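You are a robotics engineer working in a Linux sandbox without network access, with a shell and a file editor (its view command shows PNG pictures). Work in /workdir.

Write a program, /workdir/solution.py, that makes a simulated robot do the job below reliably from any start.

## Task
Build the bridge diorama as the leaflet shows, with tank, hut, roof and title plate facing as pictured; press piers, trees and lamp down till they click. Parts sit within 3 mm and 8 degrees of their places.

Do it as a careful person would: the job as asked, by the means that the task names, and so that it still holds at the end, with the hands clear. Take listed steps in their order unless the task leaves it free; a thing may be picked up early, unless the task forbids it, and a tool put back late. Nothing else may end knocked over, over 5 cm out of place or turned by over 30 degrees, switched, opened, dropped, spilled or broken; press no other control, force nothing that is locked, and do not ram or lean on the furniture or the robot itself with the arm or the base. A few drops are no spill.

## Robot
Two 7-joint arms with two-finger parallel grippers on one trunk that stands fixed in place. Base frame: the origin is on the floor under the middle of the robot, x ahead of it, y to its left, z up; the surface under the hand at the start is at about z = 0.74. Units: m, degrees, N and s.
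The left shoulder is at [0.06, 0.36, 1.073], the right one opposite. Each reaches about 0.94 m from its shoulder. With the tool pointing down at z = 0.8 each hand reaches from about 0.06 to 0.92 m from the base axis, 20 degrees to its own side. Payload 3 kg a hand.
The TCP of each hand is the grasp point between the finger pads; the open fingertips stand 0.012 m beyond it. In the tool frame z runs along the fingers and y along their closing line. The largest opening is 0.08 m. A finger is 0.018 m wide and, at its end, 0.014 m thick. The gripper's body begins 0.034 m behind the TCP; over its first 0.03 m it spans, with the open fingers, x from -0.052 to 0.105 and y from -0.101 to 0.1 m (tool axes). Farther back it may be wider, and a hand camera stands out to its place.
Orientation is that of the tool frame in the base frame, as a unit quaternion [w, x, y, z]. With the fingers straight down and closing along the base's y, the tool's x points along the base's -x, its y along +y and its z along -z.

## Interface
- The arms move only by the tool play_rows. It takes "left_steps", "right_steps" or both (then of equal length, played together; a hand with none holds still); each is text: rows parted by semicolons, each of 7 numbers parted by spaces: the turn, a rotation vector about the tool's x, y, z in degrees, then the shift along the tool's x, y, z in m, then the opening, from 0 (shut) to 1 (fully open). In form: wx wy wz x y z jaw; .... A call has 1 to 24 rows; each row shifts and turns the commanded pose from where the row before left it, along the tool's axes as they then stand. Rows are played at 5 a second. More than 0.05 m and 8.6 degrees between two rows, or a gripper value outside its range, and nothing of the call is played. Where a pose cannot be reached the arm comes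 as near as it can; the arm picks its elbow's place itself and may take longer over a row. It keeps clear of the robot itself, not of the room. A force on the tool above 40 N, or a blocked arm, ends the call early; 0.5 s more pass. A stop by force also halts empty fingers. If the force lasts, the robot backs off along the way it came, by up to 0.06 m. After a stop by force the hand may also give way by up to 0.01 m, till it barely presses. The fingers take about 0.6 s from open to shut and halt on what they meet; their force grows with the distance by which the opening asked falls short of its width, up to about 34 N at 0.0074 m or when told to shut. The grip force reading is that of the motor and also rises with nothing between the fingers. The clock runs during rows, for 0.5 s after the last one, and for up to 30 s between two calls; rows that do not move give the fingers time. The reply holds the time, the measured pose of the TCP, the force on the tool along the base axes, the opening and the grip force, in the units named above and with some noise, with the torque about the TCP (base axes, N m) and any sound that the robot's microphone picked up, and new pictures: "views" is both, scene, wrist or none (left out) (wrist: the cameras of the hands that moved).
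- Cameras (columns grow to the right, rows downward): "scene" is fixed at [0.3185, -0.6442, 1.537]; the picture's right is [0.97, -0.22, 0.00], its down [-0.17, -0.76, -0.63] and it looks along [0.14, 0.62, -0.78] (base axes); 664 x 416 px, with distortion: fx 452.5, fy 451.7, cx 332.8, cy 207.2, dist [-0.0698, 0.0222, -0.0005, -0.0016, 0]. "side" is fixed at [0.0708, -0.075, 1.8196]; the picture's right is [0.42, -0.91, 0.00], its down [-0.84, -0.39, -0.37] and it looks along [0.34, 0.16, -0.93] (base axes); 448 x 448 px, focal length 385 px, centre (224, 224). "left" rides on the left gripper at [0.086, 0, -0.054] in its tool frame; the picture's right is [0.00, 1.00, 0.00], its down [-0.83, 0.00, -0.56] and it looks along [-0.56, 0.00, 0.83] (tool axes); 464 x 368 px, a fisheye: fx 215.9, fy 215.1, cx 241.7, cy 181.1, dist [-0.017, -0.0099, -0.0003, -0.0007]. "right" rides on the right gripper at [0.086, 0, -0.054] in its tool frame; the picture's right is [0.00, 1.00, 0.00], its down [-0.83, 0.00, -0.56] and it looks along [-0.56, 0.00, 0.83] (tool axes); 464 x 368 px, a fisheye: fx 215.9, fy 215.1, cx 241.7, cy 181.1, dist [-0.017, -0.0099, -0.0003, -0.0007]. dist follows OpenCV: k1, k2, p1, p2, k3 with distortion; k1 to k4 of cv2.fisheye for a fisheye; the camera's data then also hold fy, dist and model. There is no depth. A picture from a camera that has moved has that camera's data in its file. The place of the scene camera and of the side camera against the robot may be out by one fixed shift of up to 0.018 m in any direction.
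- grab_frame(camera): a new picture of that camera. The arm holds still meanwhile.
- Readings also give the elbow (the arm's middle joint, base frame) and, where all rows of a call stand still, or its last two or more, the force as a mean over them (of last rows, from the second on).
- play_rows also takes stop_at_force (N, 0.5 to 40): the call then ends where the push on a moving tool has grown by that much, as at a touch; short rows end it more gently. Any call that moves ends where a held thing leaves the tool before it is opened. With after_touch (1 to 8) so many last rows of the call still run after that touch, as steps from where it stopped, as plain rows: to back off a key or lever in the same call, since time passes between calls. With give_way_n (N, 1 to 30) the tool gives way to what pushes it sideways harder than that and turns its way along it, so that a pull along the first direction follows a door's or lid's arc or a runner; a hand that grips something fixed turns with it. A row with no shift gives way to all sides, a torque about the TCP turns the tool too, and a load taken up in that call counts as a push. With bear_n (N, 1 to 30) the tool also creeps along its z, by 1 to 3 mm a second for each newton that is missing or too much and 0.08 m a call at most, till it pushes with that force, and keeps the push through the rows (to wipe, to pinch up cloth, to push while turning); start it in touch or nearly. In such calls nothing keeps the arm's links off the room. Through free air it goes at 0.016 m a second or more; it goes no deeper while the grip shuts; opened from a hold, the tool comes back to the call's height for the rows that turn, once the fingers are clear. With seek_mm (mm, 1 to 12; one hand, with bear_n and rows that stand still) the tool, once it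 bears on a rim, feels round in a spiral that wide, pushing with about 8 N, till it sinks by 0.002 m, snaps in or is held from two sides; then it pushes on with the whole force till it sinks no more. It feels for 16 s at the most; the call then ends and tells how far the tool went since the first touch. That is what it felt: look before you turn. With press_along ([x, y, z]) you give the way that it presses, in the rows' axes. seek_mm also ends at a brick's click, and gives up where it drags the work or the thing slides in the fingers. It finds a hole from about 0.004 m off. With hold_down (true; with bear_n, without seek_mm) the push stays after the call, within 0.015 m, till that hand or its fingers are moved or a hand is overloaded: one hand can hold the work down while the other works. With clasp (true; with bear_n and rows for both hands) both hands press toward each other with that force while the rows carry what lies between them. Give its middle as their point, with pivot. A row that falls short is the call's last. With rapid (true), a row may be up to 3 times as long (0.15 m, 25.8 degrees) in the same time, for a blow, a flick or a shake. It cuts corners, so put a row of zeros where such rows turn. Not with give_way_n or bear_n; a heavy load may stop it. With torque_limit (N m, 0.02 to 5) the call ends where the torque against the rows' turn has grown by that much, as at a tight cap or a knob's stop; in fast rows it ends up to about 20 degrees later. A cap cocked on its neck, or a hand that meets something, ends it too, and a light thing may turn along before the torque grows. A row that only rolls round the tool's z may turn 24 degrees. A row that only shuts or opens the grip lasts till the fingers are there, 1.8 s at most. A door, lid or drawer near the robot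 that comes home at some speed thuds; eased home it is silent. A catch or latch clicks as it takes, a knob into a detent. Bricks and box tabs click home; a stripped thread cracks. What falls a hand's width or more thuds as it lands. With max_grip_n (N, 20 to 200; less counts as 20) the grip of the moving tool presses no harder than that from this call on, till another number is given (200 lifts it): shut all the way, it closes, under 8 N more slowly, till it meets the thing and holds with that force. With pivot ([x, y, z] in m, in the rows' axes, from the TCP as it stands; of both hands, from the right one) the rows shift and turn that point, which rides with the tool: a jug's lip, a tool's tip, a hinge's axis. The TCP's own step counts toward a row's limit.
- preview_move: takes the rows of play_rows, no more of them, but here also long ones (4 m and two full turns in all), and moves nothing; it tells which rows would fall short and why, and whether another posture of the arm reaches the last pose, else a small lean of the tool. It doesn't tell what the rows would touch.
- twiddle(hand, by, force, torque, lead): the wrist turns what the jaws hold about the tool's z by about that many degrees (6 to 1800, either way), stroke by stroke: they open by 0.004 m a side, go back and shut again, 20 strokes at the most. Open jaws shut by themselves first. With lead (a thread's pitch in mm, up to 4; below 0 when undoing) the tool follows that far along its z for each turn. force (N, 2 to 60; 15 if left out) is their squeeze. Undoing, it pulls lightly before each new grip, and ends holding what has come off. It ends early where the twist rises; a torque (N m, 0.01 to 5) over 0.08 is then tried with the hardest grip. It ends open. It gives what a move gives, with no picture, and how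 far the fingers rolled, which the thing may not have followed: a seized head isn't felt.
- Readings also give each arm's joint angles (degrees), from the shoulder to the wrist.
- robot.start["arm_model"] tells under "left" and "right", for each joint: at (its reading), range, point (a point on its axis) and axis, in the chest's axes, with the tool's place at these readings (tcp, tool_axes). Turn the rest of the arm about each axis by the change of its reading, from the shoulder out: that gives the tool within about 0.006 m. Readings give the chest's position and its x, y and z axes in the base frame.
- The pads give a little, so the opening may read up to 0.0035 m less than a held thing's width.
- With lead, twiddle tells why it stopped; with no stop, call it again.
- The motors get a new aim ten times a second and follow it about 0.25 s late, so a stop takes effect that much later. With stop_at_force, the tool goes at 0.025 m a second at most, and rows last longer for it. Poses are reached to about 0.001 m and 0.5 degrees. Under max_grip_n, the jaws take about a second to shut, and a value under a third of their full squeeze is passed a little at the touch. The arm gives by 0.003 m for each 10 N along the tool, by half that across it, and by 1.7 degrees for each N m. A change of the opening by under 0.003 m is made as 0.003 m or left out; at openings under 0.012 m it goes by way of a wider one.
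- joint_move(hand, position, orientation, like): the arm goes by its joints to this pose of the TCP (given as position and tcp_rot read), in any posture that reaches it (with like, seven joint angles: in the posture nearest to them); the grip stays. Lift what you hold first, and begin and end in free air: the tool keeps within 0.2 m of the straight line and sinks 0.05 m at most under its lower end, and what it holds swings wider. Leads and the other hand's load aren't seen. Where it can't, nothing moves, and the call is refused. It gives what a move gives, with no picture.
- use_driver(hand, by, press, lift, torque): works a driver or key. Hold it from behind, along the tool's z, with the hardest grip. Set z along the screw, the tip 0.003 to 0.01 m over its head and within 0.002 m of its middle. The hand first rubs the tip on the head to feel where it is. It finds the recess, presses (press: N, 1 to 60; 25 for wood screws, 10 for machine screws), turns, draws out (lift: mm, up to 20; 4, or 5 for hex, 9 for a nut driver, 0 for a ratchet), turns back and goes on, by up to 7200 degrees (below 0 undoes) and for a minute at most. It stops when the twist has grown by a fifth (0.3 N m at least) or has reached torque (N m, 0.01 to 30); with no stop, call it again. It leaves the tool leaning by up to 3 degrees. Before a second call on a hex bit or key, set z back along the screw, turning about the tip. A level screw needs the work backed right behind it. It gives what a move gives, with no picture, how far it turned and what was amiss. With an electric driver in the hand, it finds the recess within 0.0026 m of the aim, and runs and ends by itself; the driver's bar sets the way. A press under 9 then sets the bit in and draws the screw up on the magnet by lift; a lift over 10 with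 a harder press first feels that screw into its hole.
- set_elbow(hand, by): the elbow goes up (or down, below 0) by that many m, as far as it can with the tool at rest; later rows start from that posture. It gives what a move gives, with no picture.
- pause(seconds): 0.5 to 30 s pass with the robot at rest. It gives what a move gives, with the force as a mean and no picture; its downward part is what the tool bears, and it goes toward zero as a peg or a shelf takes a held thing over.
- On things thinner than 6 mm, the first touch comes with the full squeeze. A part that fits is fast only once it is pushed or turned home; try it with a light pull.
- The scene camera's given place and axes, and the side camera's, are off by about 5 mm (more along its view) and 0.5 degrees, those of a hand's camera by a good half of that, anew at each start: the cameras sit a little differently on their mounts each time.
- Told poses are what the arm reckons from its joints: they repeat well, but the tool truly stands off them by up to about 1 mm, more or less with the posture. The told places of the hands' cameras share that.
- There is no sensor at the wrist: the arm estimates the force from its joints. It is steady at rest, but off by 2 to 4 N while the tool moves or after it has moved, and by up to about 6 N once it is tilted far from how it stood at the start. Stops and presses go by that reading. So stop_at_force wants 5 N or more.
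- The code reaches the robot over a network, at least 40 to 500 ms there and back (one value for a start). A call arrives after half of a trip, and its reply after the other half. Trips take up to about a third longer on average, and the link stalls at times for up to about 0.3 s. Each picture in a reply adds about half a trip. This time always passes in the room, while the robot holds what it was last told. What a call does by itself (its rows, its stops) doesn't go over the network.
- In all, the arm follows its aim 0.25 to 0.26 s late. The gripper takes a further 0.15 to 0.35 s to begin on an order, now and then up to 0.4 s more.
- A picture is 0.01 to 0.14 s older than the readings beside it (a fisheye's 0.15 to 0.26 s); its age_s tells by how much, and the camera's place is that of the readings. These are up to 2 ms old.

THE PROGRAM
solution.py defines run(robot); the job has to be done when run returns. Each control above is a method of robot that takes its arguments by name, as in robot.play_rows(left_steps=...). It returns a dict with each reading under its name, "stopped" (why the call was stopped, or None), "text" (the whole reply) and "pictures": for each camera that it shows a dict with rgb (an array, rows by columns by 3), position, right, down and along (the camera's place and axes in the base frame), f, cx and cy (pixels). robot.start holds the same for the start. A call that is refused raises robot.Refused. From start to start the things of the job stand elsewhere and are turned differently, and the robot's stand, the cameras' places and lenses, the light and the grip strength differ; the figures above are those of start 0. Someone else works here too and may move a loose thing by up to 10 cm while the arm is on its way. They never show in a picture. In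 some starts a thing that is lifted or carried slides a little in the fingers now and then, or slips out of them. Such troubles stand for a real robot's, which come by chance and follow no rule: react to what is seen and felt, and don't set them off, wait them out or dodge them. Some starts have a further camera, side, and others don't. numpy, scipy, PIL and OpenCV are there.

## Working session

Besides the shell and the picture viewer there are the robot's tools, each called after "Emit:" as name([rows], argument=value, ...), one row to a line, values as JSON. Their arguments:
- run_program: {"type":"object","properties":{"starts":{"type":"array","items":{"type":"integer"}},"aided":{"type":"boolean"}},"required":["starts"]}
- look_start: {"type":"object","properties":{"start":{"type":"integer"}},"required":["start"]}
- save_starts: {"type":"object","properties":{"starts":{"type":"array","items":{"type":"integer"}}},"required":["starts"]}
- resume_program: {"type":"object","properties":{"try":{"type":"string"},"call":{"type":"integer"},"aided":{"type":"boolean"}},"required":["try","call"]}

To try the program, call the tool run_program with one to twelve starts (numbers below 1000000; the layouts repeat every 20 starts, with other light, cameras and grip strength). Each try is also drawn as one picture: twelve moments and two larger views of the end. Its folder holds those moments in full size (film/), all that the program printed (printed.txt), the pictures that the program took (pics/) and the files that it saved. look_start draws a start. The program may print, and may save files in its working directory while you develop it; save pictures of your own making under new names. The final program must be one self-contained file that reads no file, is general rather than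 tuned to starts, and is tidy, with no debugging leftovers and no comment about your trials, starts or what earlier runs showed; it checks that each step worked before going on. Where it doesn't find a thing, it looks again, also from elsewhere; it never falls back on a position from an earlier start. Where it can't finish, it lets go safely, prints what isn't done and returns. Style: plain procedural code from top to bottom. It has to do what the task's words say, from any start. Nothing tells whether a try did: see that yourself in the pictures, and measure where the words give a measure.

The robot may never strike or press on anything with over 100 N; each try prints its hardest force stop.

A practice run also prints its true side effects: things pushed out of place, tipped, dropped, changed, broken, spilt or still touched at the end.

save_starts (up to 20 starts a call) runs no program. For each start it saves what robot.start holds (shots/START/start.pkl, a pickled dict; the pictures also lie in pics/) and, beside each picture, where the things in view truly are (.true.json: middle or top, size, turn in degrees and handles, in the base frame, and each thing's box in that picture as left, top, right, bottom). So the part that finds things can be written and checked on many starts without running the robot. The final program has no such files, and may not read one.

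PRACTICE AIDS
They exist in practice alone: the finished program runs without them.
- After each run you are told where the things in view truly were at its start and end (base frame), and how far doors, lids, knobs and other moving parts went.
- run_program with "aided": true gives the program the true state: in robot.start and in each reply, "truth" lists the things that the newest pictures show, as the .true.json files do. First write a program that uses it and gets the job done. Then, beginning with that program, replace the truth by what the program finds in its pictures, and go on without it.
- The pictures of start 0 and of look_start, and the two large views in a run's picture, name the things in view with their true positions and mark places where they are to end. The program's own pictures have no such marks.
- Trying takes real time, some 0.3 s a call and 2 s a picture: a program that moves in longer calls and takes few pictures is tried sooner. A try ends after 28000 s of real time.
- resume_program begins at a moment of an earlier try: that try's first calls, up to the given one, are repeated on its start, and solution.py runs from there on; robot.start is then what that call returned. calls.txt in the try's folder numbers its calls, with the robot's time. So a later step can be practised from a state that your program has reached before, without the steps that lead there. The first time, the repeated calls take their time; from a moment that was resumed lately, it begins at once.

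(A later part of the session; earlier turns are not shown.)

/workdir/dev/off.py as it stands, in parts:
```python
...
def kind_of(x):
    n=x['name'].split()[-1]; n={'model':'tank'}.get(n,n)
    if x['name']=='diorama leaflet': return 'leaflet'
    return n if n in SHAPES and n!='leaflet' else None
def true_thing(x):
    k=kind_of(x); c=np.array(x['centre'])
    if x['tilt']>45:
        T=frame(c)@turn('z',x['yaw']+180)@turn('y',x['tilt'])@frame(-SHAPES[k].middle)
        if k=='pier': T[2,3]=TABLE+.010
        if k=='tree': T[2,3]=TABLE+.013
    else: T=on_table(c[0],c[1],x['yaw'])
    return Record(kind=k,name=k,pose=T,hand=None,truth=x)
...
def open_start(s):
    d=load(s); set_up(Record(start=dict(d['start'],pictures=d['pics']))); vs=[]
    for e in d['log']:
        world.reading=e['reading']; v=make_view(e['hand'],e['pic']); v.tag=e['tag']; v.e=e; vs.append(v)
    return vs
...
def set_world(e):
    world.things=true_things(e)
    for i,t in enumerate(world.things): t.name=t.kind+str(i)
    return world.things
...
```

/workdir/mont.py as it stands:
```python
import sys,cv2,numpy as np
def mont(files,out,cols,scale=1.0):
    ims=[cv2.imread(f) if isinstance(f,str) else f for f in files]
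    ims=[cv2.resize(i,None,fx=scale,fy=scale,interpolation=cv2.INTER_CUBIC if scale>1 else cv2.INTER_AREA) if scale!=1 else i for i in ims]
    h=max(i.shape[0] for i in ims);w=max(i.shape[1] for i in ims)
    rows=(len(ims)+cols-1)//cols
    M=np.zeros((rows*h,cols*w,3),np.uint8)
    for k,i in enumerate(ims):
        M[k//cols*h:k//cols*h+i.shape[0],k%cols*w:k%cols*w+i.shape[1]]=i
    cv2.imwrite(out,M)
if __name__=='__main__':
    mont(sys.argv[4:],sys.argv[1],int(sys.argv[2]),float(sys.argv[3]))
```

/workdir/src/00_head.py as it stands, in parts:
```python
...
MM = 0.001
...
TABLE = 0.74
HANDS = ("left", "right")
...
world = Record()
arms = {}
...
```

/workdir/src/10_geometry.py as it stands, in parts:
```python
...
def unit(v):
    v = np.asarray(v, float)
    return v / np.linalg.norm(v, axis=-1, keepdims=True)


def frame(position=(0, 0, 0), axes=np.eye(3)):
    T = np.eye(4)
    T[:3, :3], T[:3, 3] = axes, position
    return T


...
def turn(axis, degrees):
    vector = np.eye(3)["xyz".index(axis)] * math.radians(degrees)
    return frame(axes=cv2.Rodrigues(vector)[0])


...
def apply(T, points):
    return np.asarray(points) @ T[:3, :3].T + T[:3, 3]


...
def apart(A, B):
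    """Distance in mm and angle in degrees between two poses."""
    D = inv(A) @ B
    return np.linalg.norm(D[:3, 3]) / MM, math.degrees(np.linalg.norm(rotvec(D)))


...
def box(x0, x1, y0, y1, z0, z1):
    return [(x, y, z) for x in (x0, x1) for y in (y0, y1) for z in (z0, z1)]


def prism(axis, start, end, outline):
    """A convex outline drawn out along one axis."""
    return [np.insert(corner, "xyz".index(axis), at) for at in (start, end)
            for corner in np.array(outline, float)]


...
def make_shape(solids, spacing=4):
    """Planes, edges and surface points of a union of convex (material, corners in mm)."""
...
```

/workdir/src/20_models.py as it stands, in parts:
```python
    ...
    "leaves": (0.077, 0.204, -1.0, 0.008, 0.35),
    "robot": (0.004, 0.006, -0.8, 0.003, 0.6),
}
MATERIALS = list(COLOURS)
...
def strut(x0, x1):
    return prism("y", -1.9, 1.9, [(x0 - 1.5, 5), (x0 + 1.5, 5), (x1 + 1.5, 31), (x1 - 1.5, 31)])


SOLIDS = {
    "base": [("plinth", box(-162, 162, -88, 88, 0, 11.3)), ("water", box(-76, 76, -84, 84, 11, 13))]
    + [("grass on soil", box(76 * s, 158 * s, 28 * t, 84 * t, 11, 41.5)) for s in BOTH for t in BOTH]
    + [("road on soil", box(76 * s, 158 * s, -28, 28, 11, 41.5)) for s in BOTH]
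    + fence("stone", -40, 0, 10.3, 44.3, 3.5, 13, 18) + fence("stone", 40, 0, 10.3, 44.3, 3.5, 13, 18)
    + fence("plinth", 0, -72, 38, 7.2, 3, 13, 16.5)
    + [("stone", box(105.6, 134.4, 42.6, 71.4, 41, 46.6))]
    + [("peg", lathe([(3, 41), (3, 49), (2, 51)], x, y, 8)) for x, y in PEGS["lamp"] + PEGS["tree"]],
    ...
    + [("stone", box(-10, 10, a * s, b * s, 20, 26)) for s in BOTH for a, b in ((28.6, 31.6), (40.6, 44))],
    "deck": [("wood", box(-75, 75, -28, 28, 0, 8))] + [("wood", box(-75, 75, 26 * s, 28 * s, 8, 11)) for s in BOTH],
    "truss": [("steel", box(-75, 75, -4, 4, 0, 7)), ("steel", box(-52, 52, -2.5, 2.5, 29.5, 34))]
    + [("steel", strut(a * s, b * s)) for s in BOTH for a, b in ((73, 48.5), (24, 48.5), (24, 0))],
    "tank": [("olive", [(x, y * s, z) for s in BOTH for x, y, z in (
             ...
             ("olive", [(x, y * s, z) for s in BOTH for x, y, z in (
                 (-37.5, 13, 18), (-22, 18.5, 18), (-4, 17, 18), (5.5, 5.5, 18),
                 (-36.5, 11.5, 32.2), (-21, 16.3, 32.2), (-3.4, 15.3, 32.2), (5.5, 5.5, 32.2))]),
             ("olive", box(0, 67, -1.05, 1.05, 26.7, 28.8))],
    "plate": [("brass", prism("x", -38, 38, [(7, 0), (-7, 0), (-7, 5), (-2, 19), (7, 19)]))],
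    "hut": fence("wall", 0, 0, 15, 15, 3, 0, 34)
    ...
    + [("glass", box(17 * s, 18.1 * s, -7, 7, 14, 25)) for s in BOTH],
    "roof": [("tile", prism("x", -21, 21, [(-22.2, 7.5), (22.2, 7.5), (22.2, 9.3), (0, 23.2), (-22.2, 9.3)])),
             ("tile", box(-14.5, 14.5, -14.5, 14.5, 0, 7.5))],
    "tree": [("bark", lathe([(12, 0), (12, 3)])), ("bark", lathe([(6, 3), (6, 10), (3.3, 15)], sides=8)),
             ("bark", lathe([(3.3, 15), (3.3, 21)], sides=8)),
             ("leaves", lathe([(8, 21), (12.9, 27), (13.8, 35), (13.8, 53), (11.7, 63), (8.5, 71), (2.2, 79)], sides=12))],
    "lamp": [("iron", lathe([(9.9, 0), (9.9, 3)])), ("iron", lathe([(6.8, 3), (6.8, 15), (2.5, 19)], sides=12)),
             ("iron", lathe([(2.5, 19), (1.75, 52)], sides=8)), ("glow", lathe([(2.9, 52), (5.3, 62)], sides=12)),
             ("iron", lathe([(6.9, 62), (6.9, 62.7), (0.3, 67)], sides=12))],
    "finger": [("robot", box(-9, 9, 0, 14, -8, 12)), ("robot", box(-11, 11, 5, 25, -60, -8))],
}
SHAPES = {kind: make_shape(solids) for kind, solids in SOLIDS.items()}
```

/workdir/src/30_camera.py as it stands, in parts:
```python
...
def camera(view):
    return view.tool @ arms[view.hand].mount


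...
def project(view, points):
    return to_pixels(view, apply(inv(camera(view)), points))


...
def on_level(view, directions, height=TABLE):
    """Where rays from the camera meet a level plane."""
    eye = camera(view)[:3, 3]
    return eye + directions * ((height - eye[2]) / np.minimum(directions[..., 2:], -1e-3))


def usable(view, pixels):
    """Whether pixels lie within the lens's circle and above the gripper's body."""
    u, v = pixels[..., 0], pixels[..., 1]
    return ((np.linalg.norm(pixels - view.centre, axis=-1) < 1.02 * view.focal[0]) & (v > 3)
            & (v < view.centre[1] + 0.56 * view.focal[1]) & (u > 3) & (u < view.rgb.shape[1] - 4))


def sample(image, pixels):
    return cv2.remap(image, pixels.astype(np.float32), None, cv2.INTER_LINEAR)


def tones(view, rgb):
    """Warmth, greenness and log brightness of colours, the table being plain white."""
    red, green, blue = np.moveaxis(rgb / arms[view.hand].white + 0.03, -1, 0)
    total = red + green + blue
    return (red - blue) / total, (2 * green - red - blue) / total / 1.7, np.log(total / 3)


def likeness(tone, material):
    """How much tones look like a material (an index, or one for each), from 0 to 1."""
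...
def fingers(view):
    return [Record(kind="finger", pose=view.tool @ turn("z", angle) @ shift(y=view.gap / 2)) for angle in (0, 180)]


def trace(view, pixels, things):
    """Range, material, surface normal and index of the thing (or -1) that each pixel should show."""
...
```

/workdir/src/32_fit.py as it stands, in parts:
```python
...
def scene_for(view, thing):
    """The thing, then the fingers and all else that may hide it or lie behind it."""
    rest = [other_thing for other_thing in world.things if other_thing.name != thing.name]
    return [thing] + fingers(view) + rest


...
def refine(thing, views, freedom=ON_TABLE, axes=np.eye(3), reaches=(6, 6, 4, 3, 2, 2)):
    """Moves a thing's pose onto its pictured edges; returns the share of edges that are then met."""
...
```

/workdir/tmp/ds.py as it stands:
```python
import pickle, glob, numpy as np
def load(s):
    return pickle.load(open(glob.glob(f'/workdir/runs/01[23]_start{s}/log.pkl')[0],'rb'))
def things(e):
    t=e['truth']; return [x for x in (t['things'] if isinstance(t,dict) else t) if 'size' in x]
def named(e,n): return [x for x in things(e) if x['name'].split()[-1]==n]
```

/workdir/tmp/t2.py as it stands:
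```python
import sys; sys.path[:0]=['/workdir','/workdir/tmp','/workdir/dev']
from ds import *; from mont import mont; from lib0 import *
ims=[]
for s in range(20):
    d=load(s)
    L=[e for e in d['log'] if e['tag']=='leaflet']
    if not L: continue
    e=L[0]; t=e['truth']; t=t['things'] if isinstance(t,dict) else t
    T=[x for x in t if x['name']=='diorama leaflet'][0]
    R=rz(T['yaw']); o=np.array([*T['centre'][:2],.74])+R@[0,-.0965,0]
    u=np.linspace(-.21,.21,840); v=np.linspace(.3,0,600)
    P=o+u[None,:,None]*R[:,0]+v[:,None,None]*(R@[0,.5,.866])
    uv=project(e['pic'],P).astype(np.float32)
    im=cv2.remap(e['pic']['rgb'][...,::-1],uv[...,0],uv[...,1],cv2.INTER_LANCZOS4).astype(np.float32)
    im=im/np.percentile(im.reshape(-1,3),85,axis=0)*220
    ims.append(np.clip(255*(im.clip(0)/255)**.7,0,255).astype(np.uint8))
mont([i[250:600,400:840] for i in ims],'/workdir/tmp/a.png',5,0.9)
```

```bash
cd /workdir && export OMP_NUM_THREADS=1 OPENBLAS_NUM_THREADS=1 && python3 - <<'EOF'
s=open('src/20_models.py').read()
s=s.replace('box(-162, 162, -88, 88, 0, 11.3)), ("water", box(-76, 76, -84, 84, 11, 13))','box(-162, 162, -88, 88, 0, 11)), ("water", box(-76, 76, -84, 84, 11, 12.3))')
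s=s.replace('10.3, 44.3, 3.5, 13, 18','10.4, 44.4, 3.2, 12, 18').replace('38, 7.2, 3, 13, 16.5','38, 7.2, 3, 12, 16.3').replace('box(105.6, 134.4, 42.6, 71.4, 41, 46.6)','box(106, 134, 43, 71, 41, 46.4)')
s=s.replace('(-37.5, 13, 18), (-22, 18.5, 18), (-4, 17, 18), (5.5, 5.5, 18)','(-38, 13.6, 18), (-23, 19.4, 18), (-5.5, 18, 18), (5, 5, 18)').replace('(-36.5, 11.5, 32.2), (-21, 16.3, 32.2), (-3.4, 15.3, 32.2), (5.5, 5.5, 32.2)','(-34, 12.6, 32.2), (-21, 16.2, 32.2), (-3.4, 15.2, 32.2), (6, 5.4, 32.2)')
s=s.replace('(-7, 5), (-2, 19), (7, 19)','(-7, 6), (-2, 18.7), (7, 18.7)').replace('[(-22.2, 7.5), (22.2, 7.5), (22.2, 9.3), (0, 23.2), (-22.2, 9.3)]','[(-22.2, 7), (22.2, 7), (22.2, 10), (0, 23.2), (-22.2, 10)]').replace('14.5, 0, 7.5','14.5, 0, 7')
s=s.replace('box(-75, 75, 26 * s, 28 * s, 8, 11)','box(-75, 75, 25.3 * s, 28 * s, 8, 10.6)').replace('29.5, 34','29.2, 33.7').replace('((73, 48.5), (24, 48.5), (24, 0))','((73.5, 49), (24.5, 49), (24.5, 0))').replace('-1.9, 1.9','-2, 2')
s=s.replace('(3.3, 15)','(3.6, 14.5)').replace('(3.3, 21)','(3.6, 21)').replace('(8, 21), (12.9, 27), (13.8, 35), (13.8, 53), (11.7, 63), (8.5, 71), (2.2, 79)','(8.3, 21), (13.2, 27), (14, 35), (14, 53), (11.9, 63), (8.7, 71), (2.4, 79)').replace('(6, 3), (6, 10)','(6.2, 3), (6.2, 10)')
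s=s.replace('(9.9, 0), (9.9, 3)','(10, 0), (10, 3)').replace('(6.8, 3), (6.8, 15)','(7, 3), (7, 15)').replace('(2.5, 19)','(2.8, 19)').replace('(1.75, 52)','(1.95, 52)').replace('(5.3, 62)','(5.1, 62)').replace('(6.9, 62), (6.9, 62.7)','(7.2, 62), (7.2, 62.6)')
open('src/20_models.py','w').write(s)
EOF
cat > tmp/t2b.py <<'EOF'
exec(open('/workdir/tmp/t2.py').read().split('mont([')[0])
m=np.median(np.array(ims),0).astype(np.uint8); m=cv2.resize(m,None,fx=1.5,fy=1.5)
for u in range(-200,201,20):
    m[::5,int((u+210)*3)]=(255,0,0); cv2.putText(m,str(u),(int((u+210)*3)-10,12),0,.35,(0,0,255))
for v in range(20,300,20):
    m[int((300-v)*3),::5]=(255,0,0); cv2.putText(m,str(v),(0,int((300-v)*3)),0,.35,(0,0,255))
cv2.imwrite('/workdir/tmp/a.png',m)
EOF
python3 tmp/t2b.py
```

```text
(no output)
```

View /workdir/tmp/a.png

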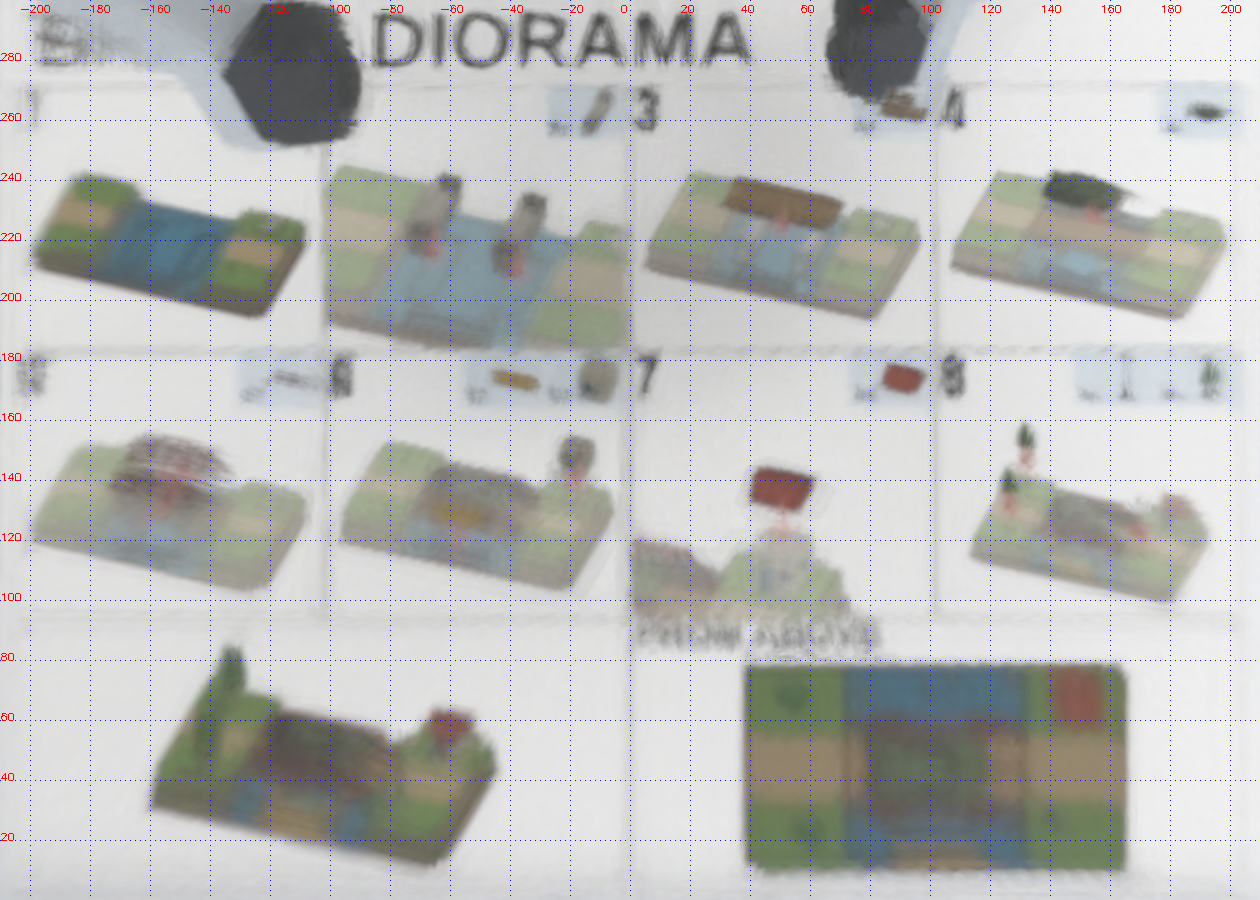

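```bash
cd /workdir && export OMP_NUM_THREADS=1 OPENBLAS_NUM_THREADS=1 && python3 - <<'EOF'
s=open('src/20_models.py').read()
s=s.replace('''    "robot": (''','''    "paper": (0.025, 0.01, -0.2, 0.005, 0.3),
    "ink": (0.06, 0.05, -1.1, 0.08, 0.2),
    "robot": (''')
s=s.replace('''SOLIDS = {''','''def printed(outline):
    """A picture on the leaflet's leaning face, given across it and up it."""
    return "ink", [(u, v / 2 - 96.5 - proud, v * 0.866) for u, v in outline for proud in (-1, 0.3)]


SOLIDS = {
    "leaflet": [("paper", prism("x", -210, 210, [(-96.5, 0), (56.5, 265), (60, 265), (96.5, 0)])),
                printed([(38, 10), (165, 10), (165, 78), (38, 78)]),
                printed([(-160, 30), (-67, 11), (-45, 43), (-58, 55), (-139, 71)])],''')
s=s.replace('''SHAPES = {kind: make_shape(solids) for kind, solids in SOLIDS.items()}''','''SHAPES = {kind: make_shape(solids, {"leaflet": 10, "base": 5}.get(kind, 3)) for kind, solids in SOLIDS.items()}

# The materials that a thing is recognised by.
LOOKS = {"base": "grass road water soil", "leaflet": "ink", "deck": "wood", "tank": "olive", "roof": "tile",
         "truss": "steel", "plate": "brass", "tree": "leaves bark", "hut": "wall door glass",
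         "pier": "stone", "lamp": "iron glow"}
UPRIGHT = np.eye(4)
SIDES = [turn("x", 90), turn("x", -90), turn("y", 90), turn("y", -90), turn("x", 180)]
# The ways that a thing usually rests on the table, and those that it may fall into.
USUAL_RESTS = {"pier": [UPRIGHT, turn("y", 90)], "tree": [UPRIGHT, turn("y", 88)], "lamp": [UPRIGHT, turn("y", 92.7)]}
ODD_RESTS = {"pier": [turn("x", 90), turn("x", 180)], "deck": [turn("x", 90), turn("x", 180)],
             "truss": [turn("x", 93), turn("x", 180)], "tank": SIDES[:2] + [turn("x", 180)], "hut": SIDES,
             "plate": SIDES + [turn("x", 111)], "roof": [turn("x", 149), turn("y", 90)]}''')
open('src/20_models.py','w').write(s)
s=open('src/30_camera.py').read()
s=s.replace("np.minimum(directions[..., 2:], -1e-3))","np.minimum(unit(directions)[..., 2:], -0.05))").replace("return eye + directions * ((height","return eye + unit(directions) * ((height")
open('src/30_camera.py','w').write(s)
EOF
cat > src/34_find.py <<'EOF'

# ---------------------------------------------------------------- finding things

def level_grid(x0, x1, y0, y1, cell, height=TABLE):
    x, y = np.mgrid[x0:x1:cell, y0:y1:cell]
    return np.stack([x, y, np.full_like(x, height)], -1)


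def square_grid(centre, half, cell):
    half = math.ceil(half / cell) * cell
    return level_grid(centre[0] - half, centre[0] + half + cell / 2, centre[1] - half,
                      centre[1] + half + cell / 2, cell, centre[2])


def covered(view, things, grid, only=None):
    """The cells of a level grid that things cover in a view; with only, their solids of these materials."""
    mask, eye = np.zeros(grid.shape[:2], np.uint8), camera(view)[:3, 3]
    cell = grid[1, 0, 0] - grid[0, 0, 0]
    for thing in things:
        for (material, _), corners in zip(SOLIDS[thing.kind], SHAPES[thing.kind].solids):
            if only is None or material.split()[0] in only:
                cells = (on_level(view, apply(thing.pose, corners) - eye, grid[0, 0, 2]) - grid[0, 0]) / cell
                cv2.fillConvexPoly(mask, cv2.convexHull((16 * cells[:, 1::-1]).astype(np.int32)), 1, shift=4)
    return mask


def grown(mask, cells):
    return cv2.dilate(mask, cv2.getStructuringElement(cv2.MORPH_ELLIPSE, (2 * cells + 1,) * 2))


def evidence(view, materials, grid, known):
    """How much a grid's cells look like any of the materials, and which are seen past the known things."""
    pixels = project(view, grid)
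    seen = usable(view, pixels) & (grown(covered(view, known + fingers(view), grid), 1) == 0)
    tone = tones(view, sample(view.rgb, pixels))
    like = np.max([likeness(tone, MATERIALS.index(name)) for name in materials], axis=0)
    if "table" not in materials:
        like = like * (1 - likeness(tone, 0))
    return (like * seen).astype(np.float32), seen


def overview(views, materials, grid, known):
    """The evidence of several views together; near views count most."""
    total, weights = 0, 1e-3
    for view in views:
        like, seen = evidence(view, materials, grid, known)
        weight = seen * np.linalg.norm(grid - camera(view)[:3, 3], axis=2) ** -4
        total, weights = total + like * weight, weights + weight
    return (total / weights).astype(np.float32), weights > 1e-2


def balance_white(views):
    """Takes the table's colour in each camera as its white."""
    for hand in HANDS:
        grid = level_grid(0.42, 0.7, -0.55, 0.55, 0.01)
        pixels = [(view, project(view, grid)) for view in views if view.hand == hand]
        colours = np.concatenate([sample(view.rgb, at)[usable(view, at)] for view, at in pixels])
        arms[hand].white = np.median(colours[colours.sum(1) > np.median(colours.sum(1))], axis=0)
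        for spread in (0.03, 0.015, 0.01):
            warmth, greenness, brightness = tones(pixels[0][0], colours)
            arms[hand].white = colours[(np.hypot(warmth, greenness) < spread) & (brightness > -0.45)].mean(0)


def measure_table(views):
    """Finds the table's front and back edges and its left end; walls stand behind and to the left."""
    grid = level_grid(0.1, 1.3, -0.75, 1.1, 0.005)
    bare, seen = overview(views, ["table"], grid, world.things)
    middle = np.abs(grid[0, :, 1]) < 0.55
    rows = ndimage.label(bare[:, middle].sum(1) > 0.2 * seen[:, middle].sum(1))[0]
    rows = rows == np.bincount(rows[rows > 0]).argmax()
    columns = bare[rows].sum(0) > 0.3 * seen[rows].sum(0)
    world.front, world.back = grid[rows, 0, 0][[0, -1]]
    world.left, world.right = grid[0, columns, 1][[-1, 0]]


def resting(kind, attitude, x, y):
    """The pose of a thing that lies on the table in this attitude, with its middle over x, y."""
    shape = SHAPES[kind]
    middle = apply(attitude, shape.middle)
    return frame((x - middle[0], y - middle[1], TABLE - apply(attitude, shape.vertices)[:, 2].min())) @ attitude


def middle_of(thing):
    return apply(thing.pose, SHAPES[thing.kind].middle)


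def clearest(views, point, known, count=3):
    """The nearest views that show a point."""
    def shows(view):
        pixel = project(view, np.array([point]))
        return (usable(view, pixel)[0] and trace(view, pixel, known + fingers(view))[0][0]
                > np.linalg.norm(point - camera(view)[:3, 3]) - 0.02)
    return sorted(filter(shows, views), key=lambda view: np.linalg.norm(camera(view)[:3, 3] - point))[:count]


def match_outline(kind, rests, views, centre, reach, known):
    """Scores and poses at which a kind's outline matches the pictures near a point, best first."""
    radius, materials = SHAPES[kind].radius, LOOKS[kind].split()
    cell, half = max(1.5 * MM, radius / 45), 1.25 * radius + 10 * MM
    patch, whole = square_grid(centre, half, cell), square_grid(centre, half + reach, cell)
    pictures = [evidence(view, materials, whole, known)[0] for view in views]
    found = []
    for rest in rests:
        scan = []
        for yaw in range(0, 360, 6 if radius > 0.06 else 10):
            thing, total = Record(kind=kind, pose=resting(kind, turn("z", yaw) @ rest, *centre[:2])), 0
            for view, picture in zip(views, pictures):
                inside = covered(view, [thing], patch, materials)
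                ring = grown(inside, 4) - grown(inside, 1)
                stencil = inside / (inside.sum() + 1) - ring / (ring.sum() + 1)
                total = total + cv2.matchTemplate(picture, stencil.astype(np.float32), cv2.TM_CCORR) / len(views)
            step = whole[np.unravel_index(total.argmax(), total.shape)] - patch[0, 0]
            scan.append((total.max(), frame(step) @ thing.pose))
        scores = np.array([score for score, _ in scan])
        found += [scan[i] for i in np.flatnonzero(scores == ndimage.maximum_filter1d(scores, 7, mode="wrap"))[:6]]
    return sorted(found, key=lambda entry: -entry[0])


def agreement(thing, views):
    """How well the pixels that a thing should fill show its materials, from 0 to 1."""
    shape = SHAPES[thing.kind]
    points = apply(thing.pose, shape.skin[::len(shape.skin) // 500 + 1])
    likes, materials = [], []
    for view in views:
        pixels = project(view, points) + np.random.default_rng(0).uniform(-1, 1, (len(points), 2))
        _, material, _, index = trace(view, pixels, scene_for(view, thing))
        like = likeness(tones(view, sample(view.rgb, pixels[None])[0]), material)
        own = usable(view, pixels) & (index == 0)
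        likes, materials = np.r_[likes, like[own]], np.r_[materials, material[own]]
    weights = (np.bincount(materials.astype(int), minlength=1) + 10.0)[materials.astype(int)] ** -0.5
    return (likes * weights).sum() / max(weights.sum(), 2)


def rank(thing, poses, views):
    """Quality and pose of each guess at a thing's pose after fitting it to the views, best first."""
    ranked = []
    for pose in poses:
        guess = Record(name=thing.name, kind=thing.kind, pose=pose)
        ranked.append((math.sqrt(refine(guess, views) * agreement(guess, views)), guess.pose))
    return sorted(ranked, key=lambda entry: -entry[0])


def search(thing, views, around=None, reach=0.15, odd=False):
    """The ranked guesses at a thing's pose, on the whole table or within reach of a point."""
    kind, known = thing.kind, [other_thing for other_thing in world.things if other_thing is not thing]
    rests = USUAL_RESTS.get(kind, [UPRIGHT]) + odd * ODD_RESTS.get(kind, [])
    size, cell = min(SHAPES[kind].radius, 0.1), 3 * MM
    grid = level_grid(world.front, world.back, world.right, world.left, cell, TABLE + min(size / 3, 0.03))
    like = overview(views, LOOKS[kind].split(), grid, known)[0]
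    blobs = cv2.GaussianBlur(like, (0, 0), size / cell / 3) - cv2.GaussianBlur(like, (0, 0), size / cell)
    if around is not None:
        blobs[np.linalg.norm((grid - around)[..., :2], axis=2) > reach] = 0
    matches = []
    for _ in range(5):
        centre = grid[np.unravel_index(blobs.argmax(), blobs.shape)]
        near = clearest(views, centre, known)
        if near and blobs.max() > 0.01:
            leeway = 0.15 if kind == "leaflet" else 0.7 * size
            for _ in range(1 + (kind in ("leaflet", "base"))):
                found = match_outline(kind, rests, near, centre, leeway, known)
                centre = np.r_[middle_of(Record(kind=kind, pose=found[0][1]))[:2], centre[2]]
                leeway = 0.03
            matches.append((found, near))
        blobs[np.linalg.norm(grid - grid[np.unravel_index(blobs.argmax(), blobs.shape)], axis=2) < size] = 0
    best = max([found[0][0] for found, _ in matches], default=0)
    ranked = [entry for found, near in matches for entry in
              rank(thing, [pose for score, pose in found if score > max(0.7 * best, 0.2)], near)]
    return sorted(ranked, key=lambda entry: -entry[0])
EOF
cat > tmp/t14.py <<'EOF'
exec(open('/workdir/dev/off.py').read())
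CAL={**pickle.load(open('/workdir/tmp/cal_0.pkl','rb')),**pickle.load(open('/workdir/tmp/cal_10.pkl','rb'))}
for s in map(int,sys.argv[1:]):
    vs=open_start(s); sv=[v for v in vs if v.tag=='survey']; t0=time.process_time(); balance_white(sv); measure_table(sv)
    TT={}
    for v in sv:
        for x in tthings(v.e):
            if kind_of(x): TT[(x['name'],*x['centre'])]=x
    out=[f'{s} table {world.front:.3f} {world.back:.3f} (d {world.back-world.front:.3f}) left {world.left:.3f} right {world.right:.2f}']
    for k in 'base leaflet deck tank roof truss truss plate tree tree hut pier pier lamp'.split():
        t=Record(kind=k,name=k+str(len(world.things)),hand=None); R=search(t,sv)
        if not R: out.append(f'{k}:NONE'); continue
        t.pose=R[0][1]; world.things.append(t)
        x=min([x for x in TT.values() if kind_of(x)==k],key=lambda x:np.linalg.norm((middle_of(t)-x['centre'])[:2])); T=true_thing(x).pose
        e=np.linalg.norm((middle_of(t)-x['centre'])[:2])*1000; a=apart(T,t.pose)[1] if k!='lamp' else 0
        if k in('deck','truss','roof'): a=min(a,180-a)
        far=[q for q,P in R if np.linalg.norm(apply(P,SHAPES[k].middle)-middle_of(t))>.03 and not any(kind_of(x)==k and np.linalg.norm((apply(P,SHAPES[k].middle)-x['centre'])[:2])<.03 for x in TT.values())]
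        out.append(f'{k}:{R[0][0]:.2f}'+(f'/{far[0]:.2f}' if far else '')+(f' !!e{e:.0f} a{a:.0f}' if e>4 or a>4 else ''))
        if k=='base':
            for h in HANDS: arms[h].mount=CAL[s][h]
    print(' '.join(out),f'{time.process_time()-t0:.0f}s',flush=True)
EOF
python3 tmp/t14.py 0 1 2 3 4 5 6 7 8 9 > tmp/o1.txt 2>&1 & python3 tmp/t14.py 10 11 12 13 14 15 16 17 18 19 > tmp/o2.txt 2>&1; wait; cat tmp/o1.txt tmp/o2.txt
```

```text
0 table 0.230 0.820 (d 0.590) left 0.785 right -0.65 base:0.49 leaflet:0.56/0.14 deck:0.74 tank:0.72/0.64 roof:0.75 truss:0.52 truss:0.50 plate:0.56 tree:0.69 tree:0.66 hut:0.32/0.31 !!e685 a110 pier:0.73 pier:0.71 lamp:0.30/0.23 !!e155 a0 22s
1 table 0.385 0.975 (d 0.590) left 0.640 right -0.75 base:0.45 leaflet:0.67 deck:0.71 tank:0.72 roof:0.71 truss:0.53 truss:0.50 plate:0.71 tree:0.67 tree:0.65 hut:0.37 !!e872 a74 pier:0.77 pier:0.75 lamp:NONE 19s
2 table 0.335 0.925 (d 0.590) left 0.785 right -0.75 base:0.45 leaflet:0.59 deck:0.69 tank:0.72/0.65 roof:0.68 truss:0.50 truss:0.48 plate:0.69 tree:0.65 tree:0.63 hut:0.59 pier:0.73 pier:0.70 lamp:0.24/0.20 !!e829 a0 19s
3 table 0.190 0.795 (d 0.605) left 0.685 right -0.74 base:0.56 leaflet:0.53/0.20 deck:0.81 tank:0.74/0.66 roof:0.78 truss:0.57 truss:0.54 plate:0.79 tree:0.62 tree:0.58 hut:0.61 !!e0 a179 pier:0.77 pier:0.75 lamp:0.58 19s
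4 table 0.335 0.925 (d 0.590) left 0.685 right -0.74 base:0.49 leaflet:0.57 deck:0.72 tank:0.68/0.61 roof:0.62 truss:0.50 truss:0.48 plate:0.65 tree:0.61 tree:0.63 hut:0.56 !!e2 a89 pier:0.72 pier:0.68 lamp:0.53/0.12 18s
5 table 0.390 0.980 (d 0.590) left 0.735 right -0.70 base:0.48 leaflet:0.66 deck:0.57 tank:0.69/0.62 roof:0.72 truss:0.47 truss:0.47 plate:0.48 tree:0.59 tree:0.58 hut:0.63 pier:0.70 pier:0.68 lamp:0.11/0.06 !!e629 a0 17s
6 table 0.185 0.775 (d 0.590) left 0.785 right -0.75 base:0.57 !!e5 a0 leaflet:0.54/0.13 deck:0.79 tank:0.70/0.60 roof:0.72 truss:0.62 truss:0.57 plate:0.51 tree:0.64 tree:0.64 hut:0.51 !!e1 a89 pier:0.77 !!e6 a180 pier:0.75 lamp:0.31/0.29 !!e253 a0 18s
7 table 0.235 0.820 (d 0.585) left 0.740 right -0.69 base:0.53 leaflet:0.57 deck:0.65 tank:0.73/0.65 roof:0.75 truss:0.56 truss:0.50 plate:0.56 tree:0.67 tree:0.65 hut:0.31/0.26 !!e716 a77 pier:0.73 pier:0.71 lamp:0.26/0.26 !!e690 a0 20s
8 table 0.285 0.870 (d 0.585) left 0.685 right -0.74 base:0.49 leaflet:0.58 deck:0.60/0.42 tank:0.66/0.59 roof:0.66 truss:0.53 truss:0.49 plate:0.52 tree:0.63 tree:0.59 hut:0.34/0.24 !!e678 a92 pier:0.75 pier:0.69 lamp:0.46 21s
9 table 0.335 0.920 (d 0.585) left 0.690 right -0.74 base:0.47 !!e6 a0 leaflet:0.61 deck:0.72 tank:0.71 roof:0.71 truss:0.53 truss:0.48 plate:0.70 tree:0.66 tree:0.63 hut:0.58 pier:0.72 pier:0.68 lamp:0.58 20s
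10 table 0.185 0.785 (d 0.600) left 0.680 right -0.74 base:0.46 leaflet:0.50/0.30 deck:0.63 tank:0.71/0.64 roof:0.70 truss:0.50 truss:0.46 plate:0.57 tree:0.61 tree:0.63 hut:0.56 !!e0 a91 pier:0.74 pier:0.72 lamp:0.32/0.28 !!e812 a0 21s
11 table 0.185 0.790 (d 0.605) left 0.845 right -0.70 base:0.54 !!e7 a0 leaflet:0.53/0.20 deck:0.75 tank:0.73/0.63 roof:0.70 truss:0.39 truss:0.35 plate:0.62 tree:0.75 tree:0.71 hut:0.55 !!e1 a91 pier:0.53/0.52 !!e297 a107 pier:0.59/0.57 !!e290 a73 lamp:0.30/0.28 !!e922 a0 17s
12 table 0.285 0.875 (d 0.590) left 0.735 right -0.69 base:0.51 leaflet:0.57 deck:0.65 tank:0.72/0.65 roof:0.70 truss:0.58 truss:0.54 plate:0.63 tree:0.61 tree:0.59 hut:0.50 pier:0.78 pier:0.73 lamp:0.51/0.31 20s
13 table 0.185 0.790 (d 0.605) left 0.830 right -0.70 base:0.55 !!e7 a0 leaflet:0.55 deck:0.79 tank:0.69/0.60 roof:0.69 truss:0.57/0.43 truss:0.53 plate:0.69 tree:0.67 tree:0.62 hut:0.61 !!e0 a90 pier:0.78 pier:0.77 lamp:0.30/0.28 !!e738 a0 18s
14 table 0.240 0.830 (d 0.590) left 0.635 right -0.75 base:0.49 leaflet:0.30/0.29 !!e525 a100 deck:0.65 tank:0.71/0.64 roof:0.71 truss:0.53 truss:0.53 plate:0.62 tree:0.65 tree:0.59 hut:0.29/0.29 !!e375 a45 pier:0.76 pier:0.69/0.41 lamp:NONE 20s
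15 table 0.340 0.925 (d 0.585) left 0.675 right -0.74 base:0.48 !!e4 a0 leaflet:0.61 deck:0.66 tank:0.70/0.62 roof:0.63 truss:0.54/0.41 truss:0.54 plate:0.48 tree:0.59 tree:0.57 hut:0.54 !!e1 a89 pier:0.74 pier:0.71 lamp:0.47/0.12 19s
16 table 0.180 0.785 (d 0.605) left 0.740 right -0.70 base:0.46 leaflet:0.53/0.32 deck:0.75 tank:0.73/0.65 roof:0.72 truss:0.60 truss:0.57 plate:0.70 tree:0.63 tree:0.62 hut:0.38/0.33 !!e922 a133 pier:0.79 pier:0.79 lamp:0.27/0.26 !!e673 a0 17s
17 table 0.235 0.845 (d 0.610) left 0.840 right -0.70 base:0.56 leaflet:0.58 deck:0.65 tank:0.72/0.63 roof:0.66 truss:0.52 truss:0.50 plate:0.69 tree:0.67 tree:0.61 hut:0.39/0.28 !!e794 a163 pier:0.71 pier:0.52/0.50 !!e965 a109 lamp:0.39/0.26 !!e728 a0 19s
18 table 0.280 0.870 (d 0.590) left 0.735 right -0.69 base:0.39 !!e6 a0 leaflet:0.56 deck:0.73 tank:0.69 roof:0.75 truss:0.60 truss:0.54 plate:0.64 tree:0.67 tree:0.56 hut:0.60 pier:0.74 pier:0.73 lamp:0.56 18s
19 table 0.380 0.970 (d 0.590) left 0.730 right -0.69 base:0.50 leaflet:0.60 deck:0.71 tank:0.74/0.65 roof:0.70 truss:0.55 truss:0.52 plate:0.65 tree:0.67 tree:0.64 hut:0.35/0.26 !!e865 a65 pier:0.80 pier:0.72 lamp:0.12/0.05 !!e862 a0 22s
```

```bash
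cd /workdir && export OMP_NUM_THREADS=1 OPENBLAS_NUM_THREADS=1 && cat > tmp/t15.py <<'EOF'
exec(open('/workdir/dev/off.py').read())
ims=[]
for s in map(int,sys.argv[1:]):
    vs=open_start(s); sv=[v for v in vs if v.tag=='survey']; balance_white(sv)
    world.things=[t for t in set_world(sv[2].e) if t.kind in('base','leaflet')]
    grid=level_grid(.1,1.15,-.75,.9,.0035,TABLE+.01)
    for m in ('table',LOOKS['hut'],LOOKS['lamp'],'stone'):
        ims.append(cv2.cvtColor((overview(sv,m.split(),grid,world.things)[0][::-1,::-1]*255).astype(np.uint8),cv2.COLOR_GRAY2BGR))
mont(ims,'/workdir/tmp/a.png',4)
EOF
python3 tmp/t15.py 0 11 14 17
```

```text
(no output)
```

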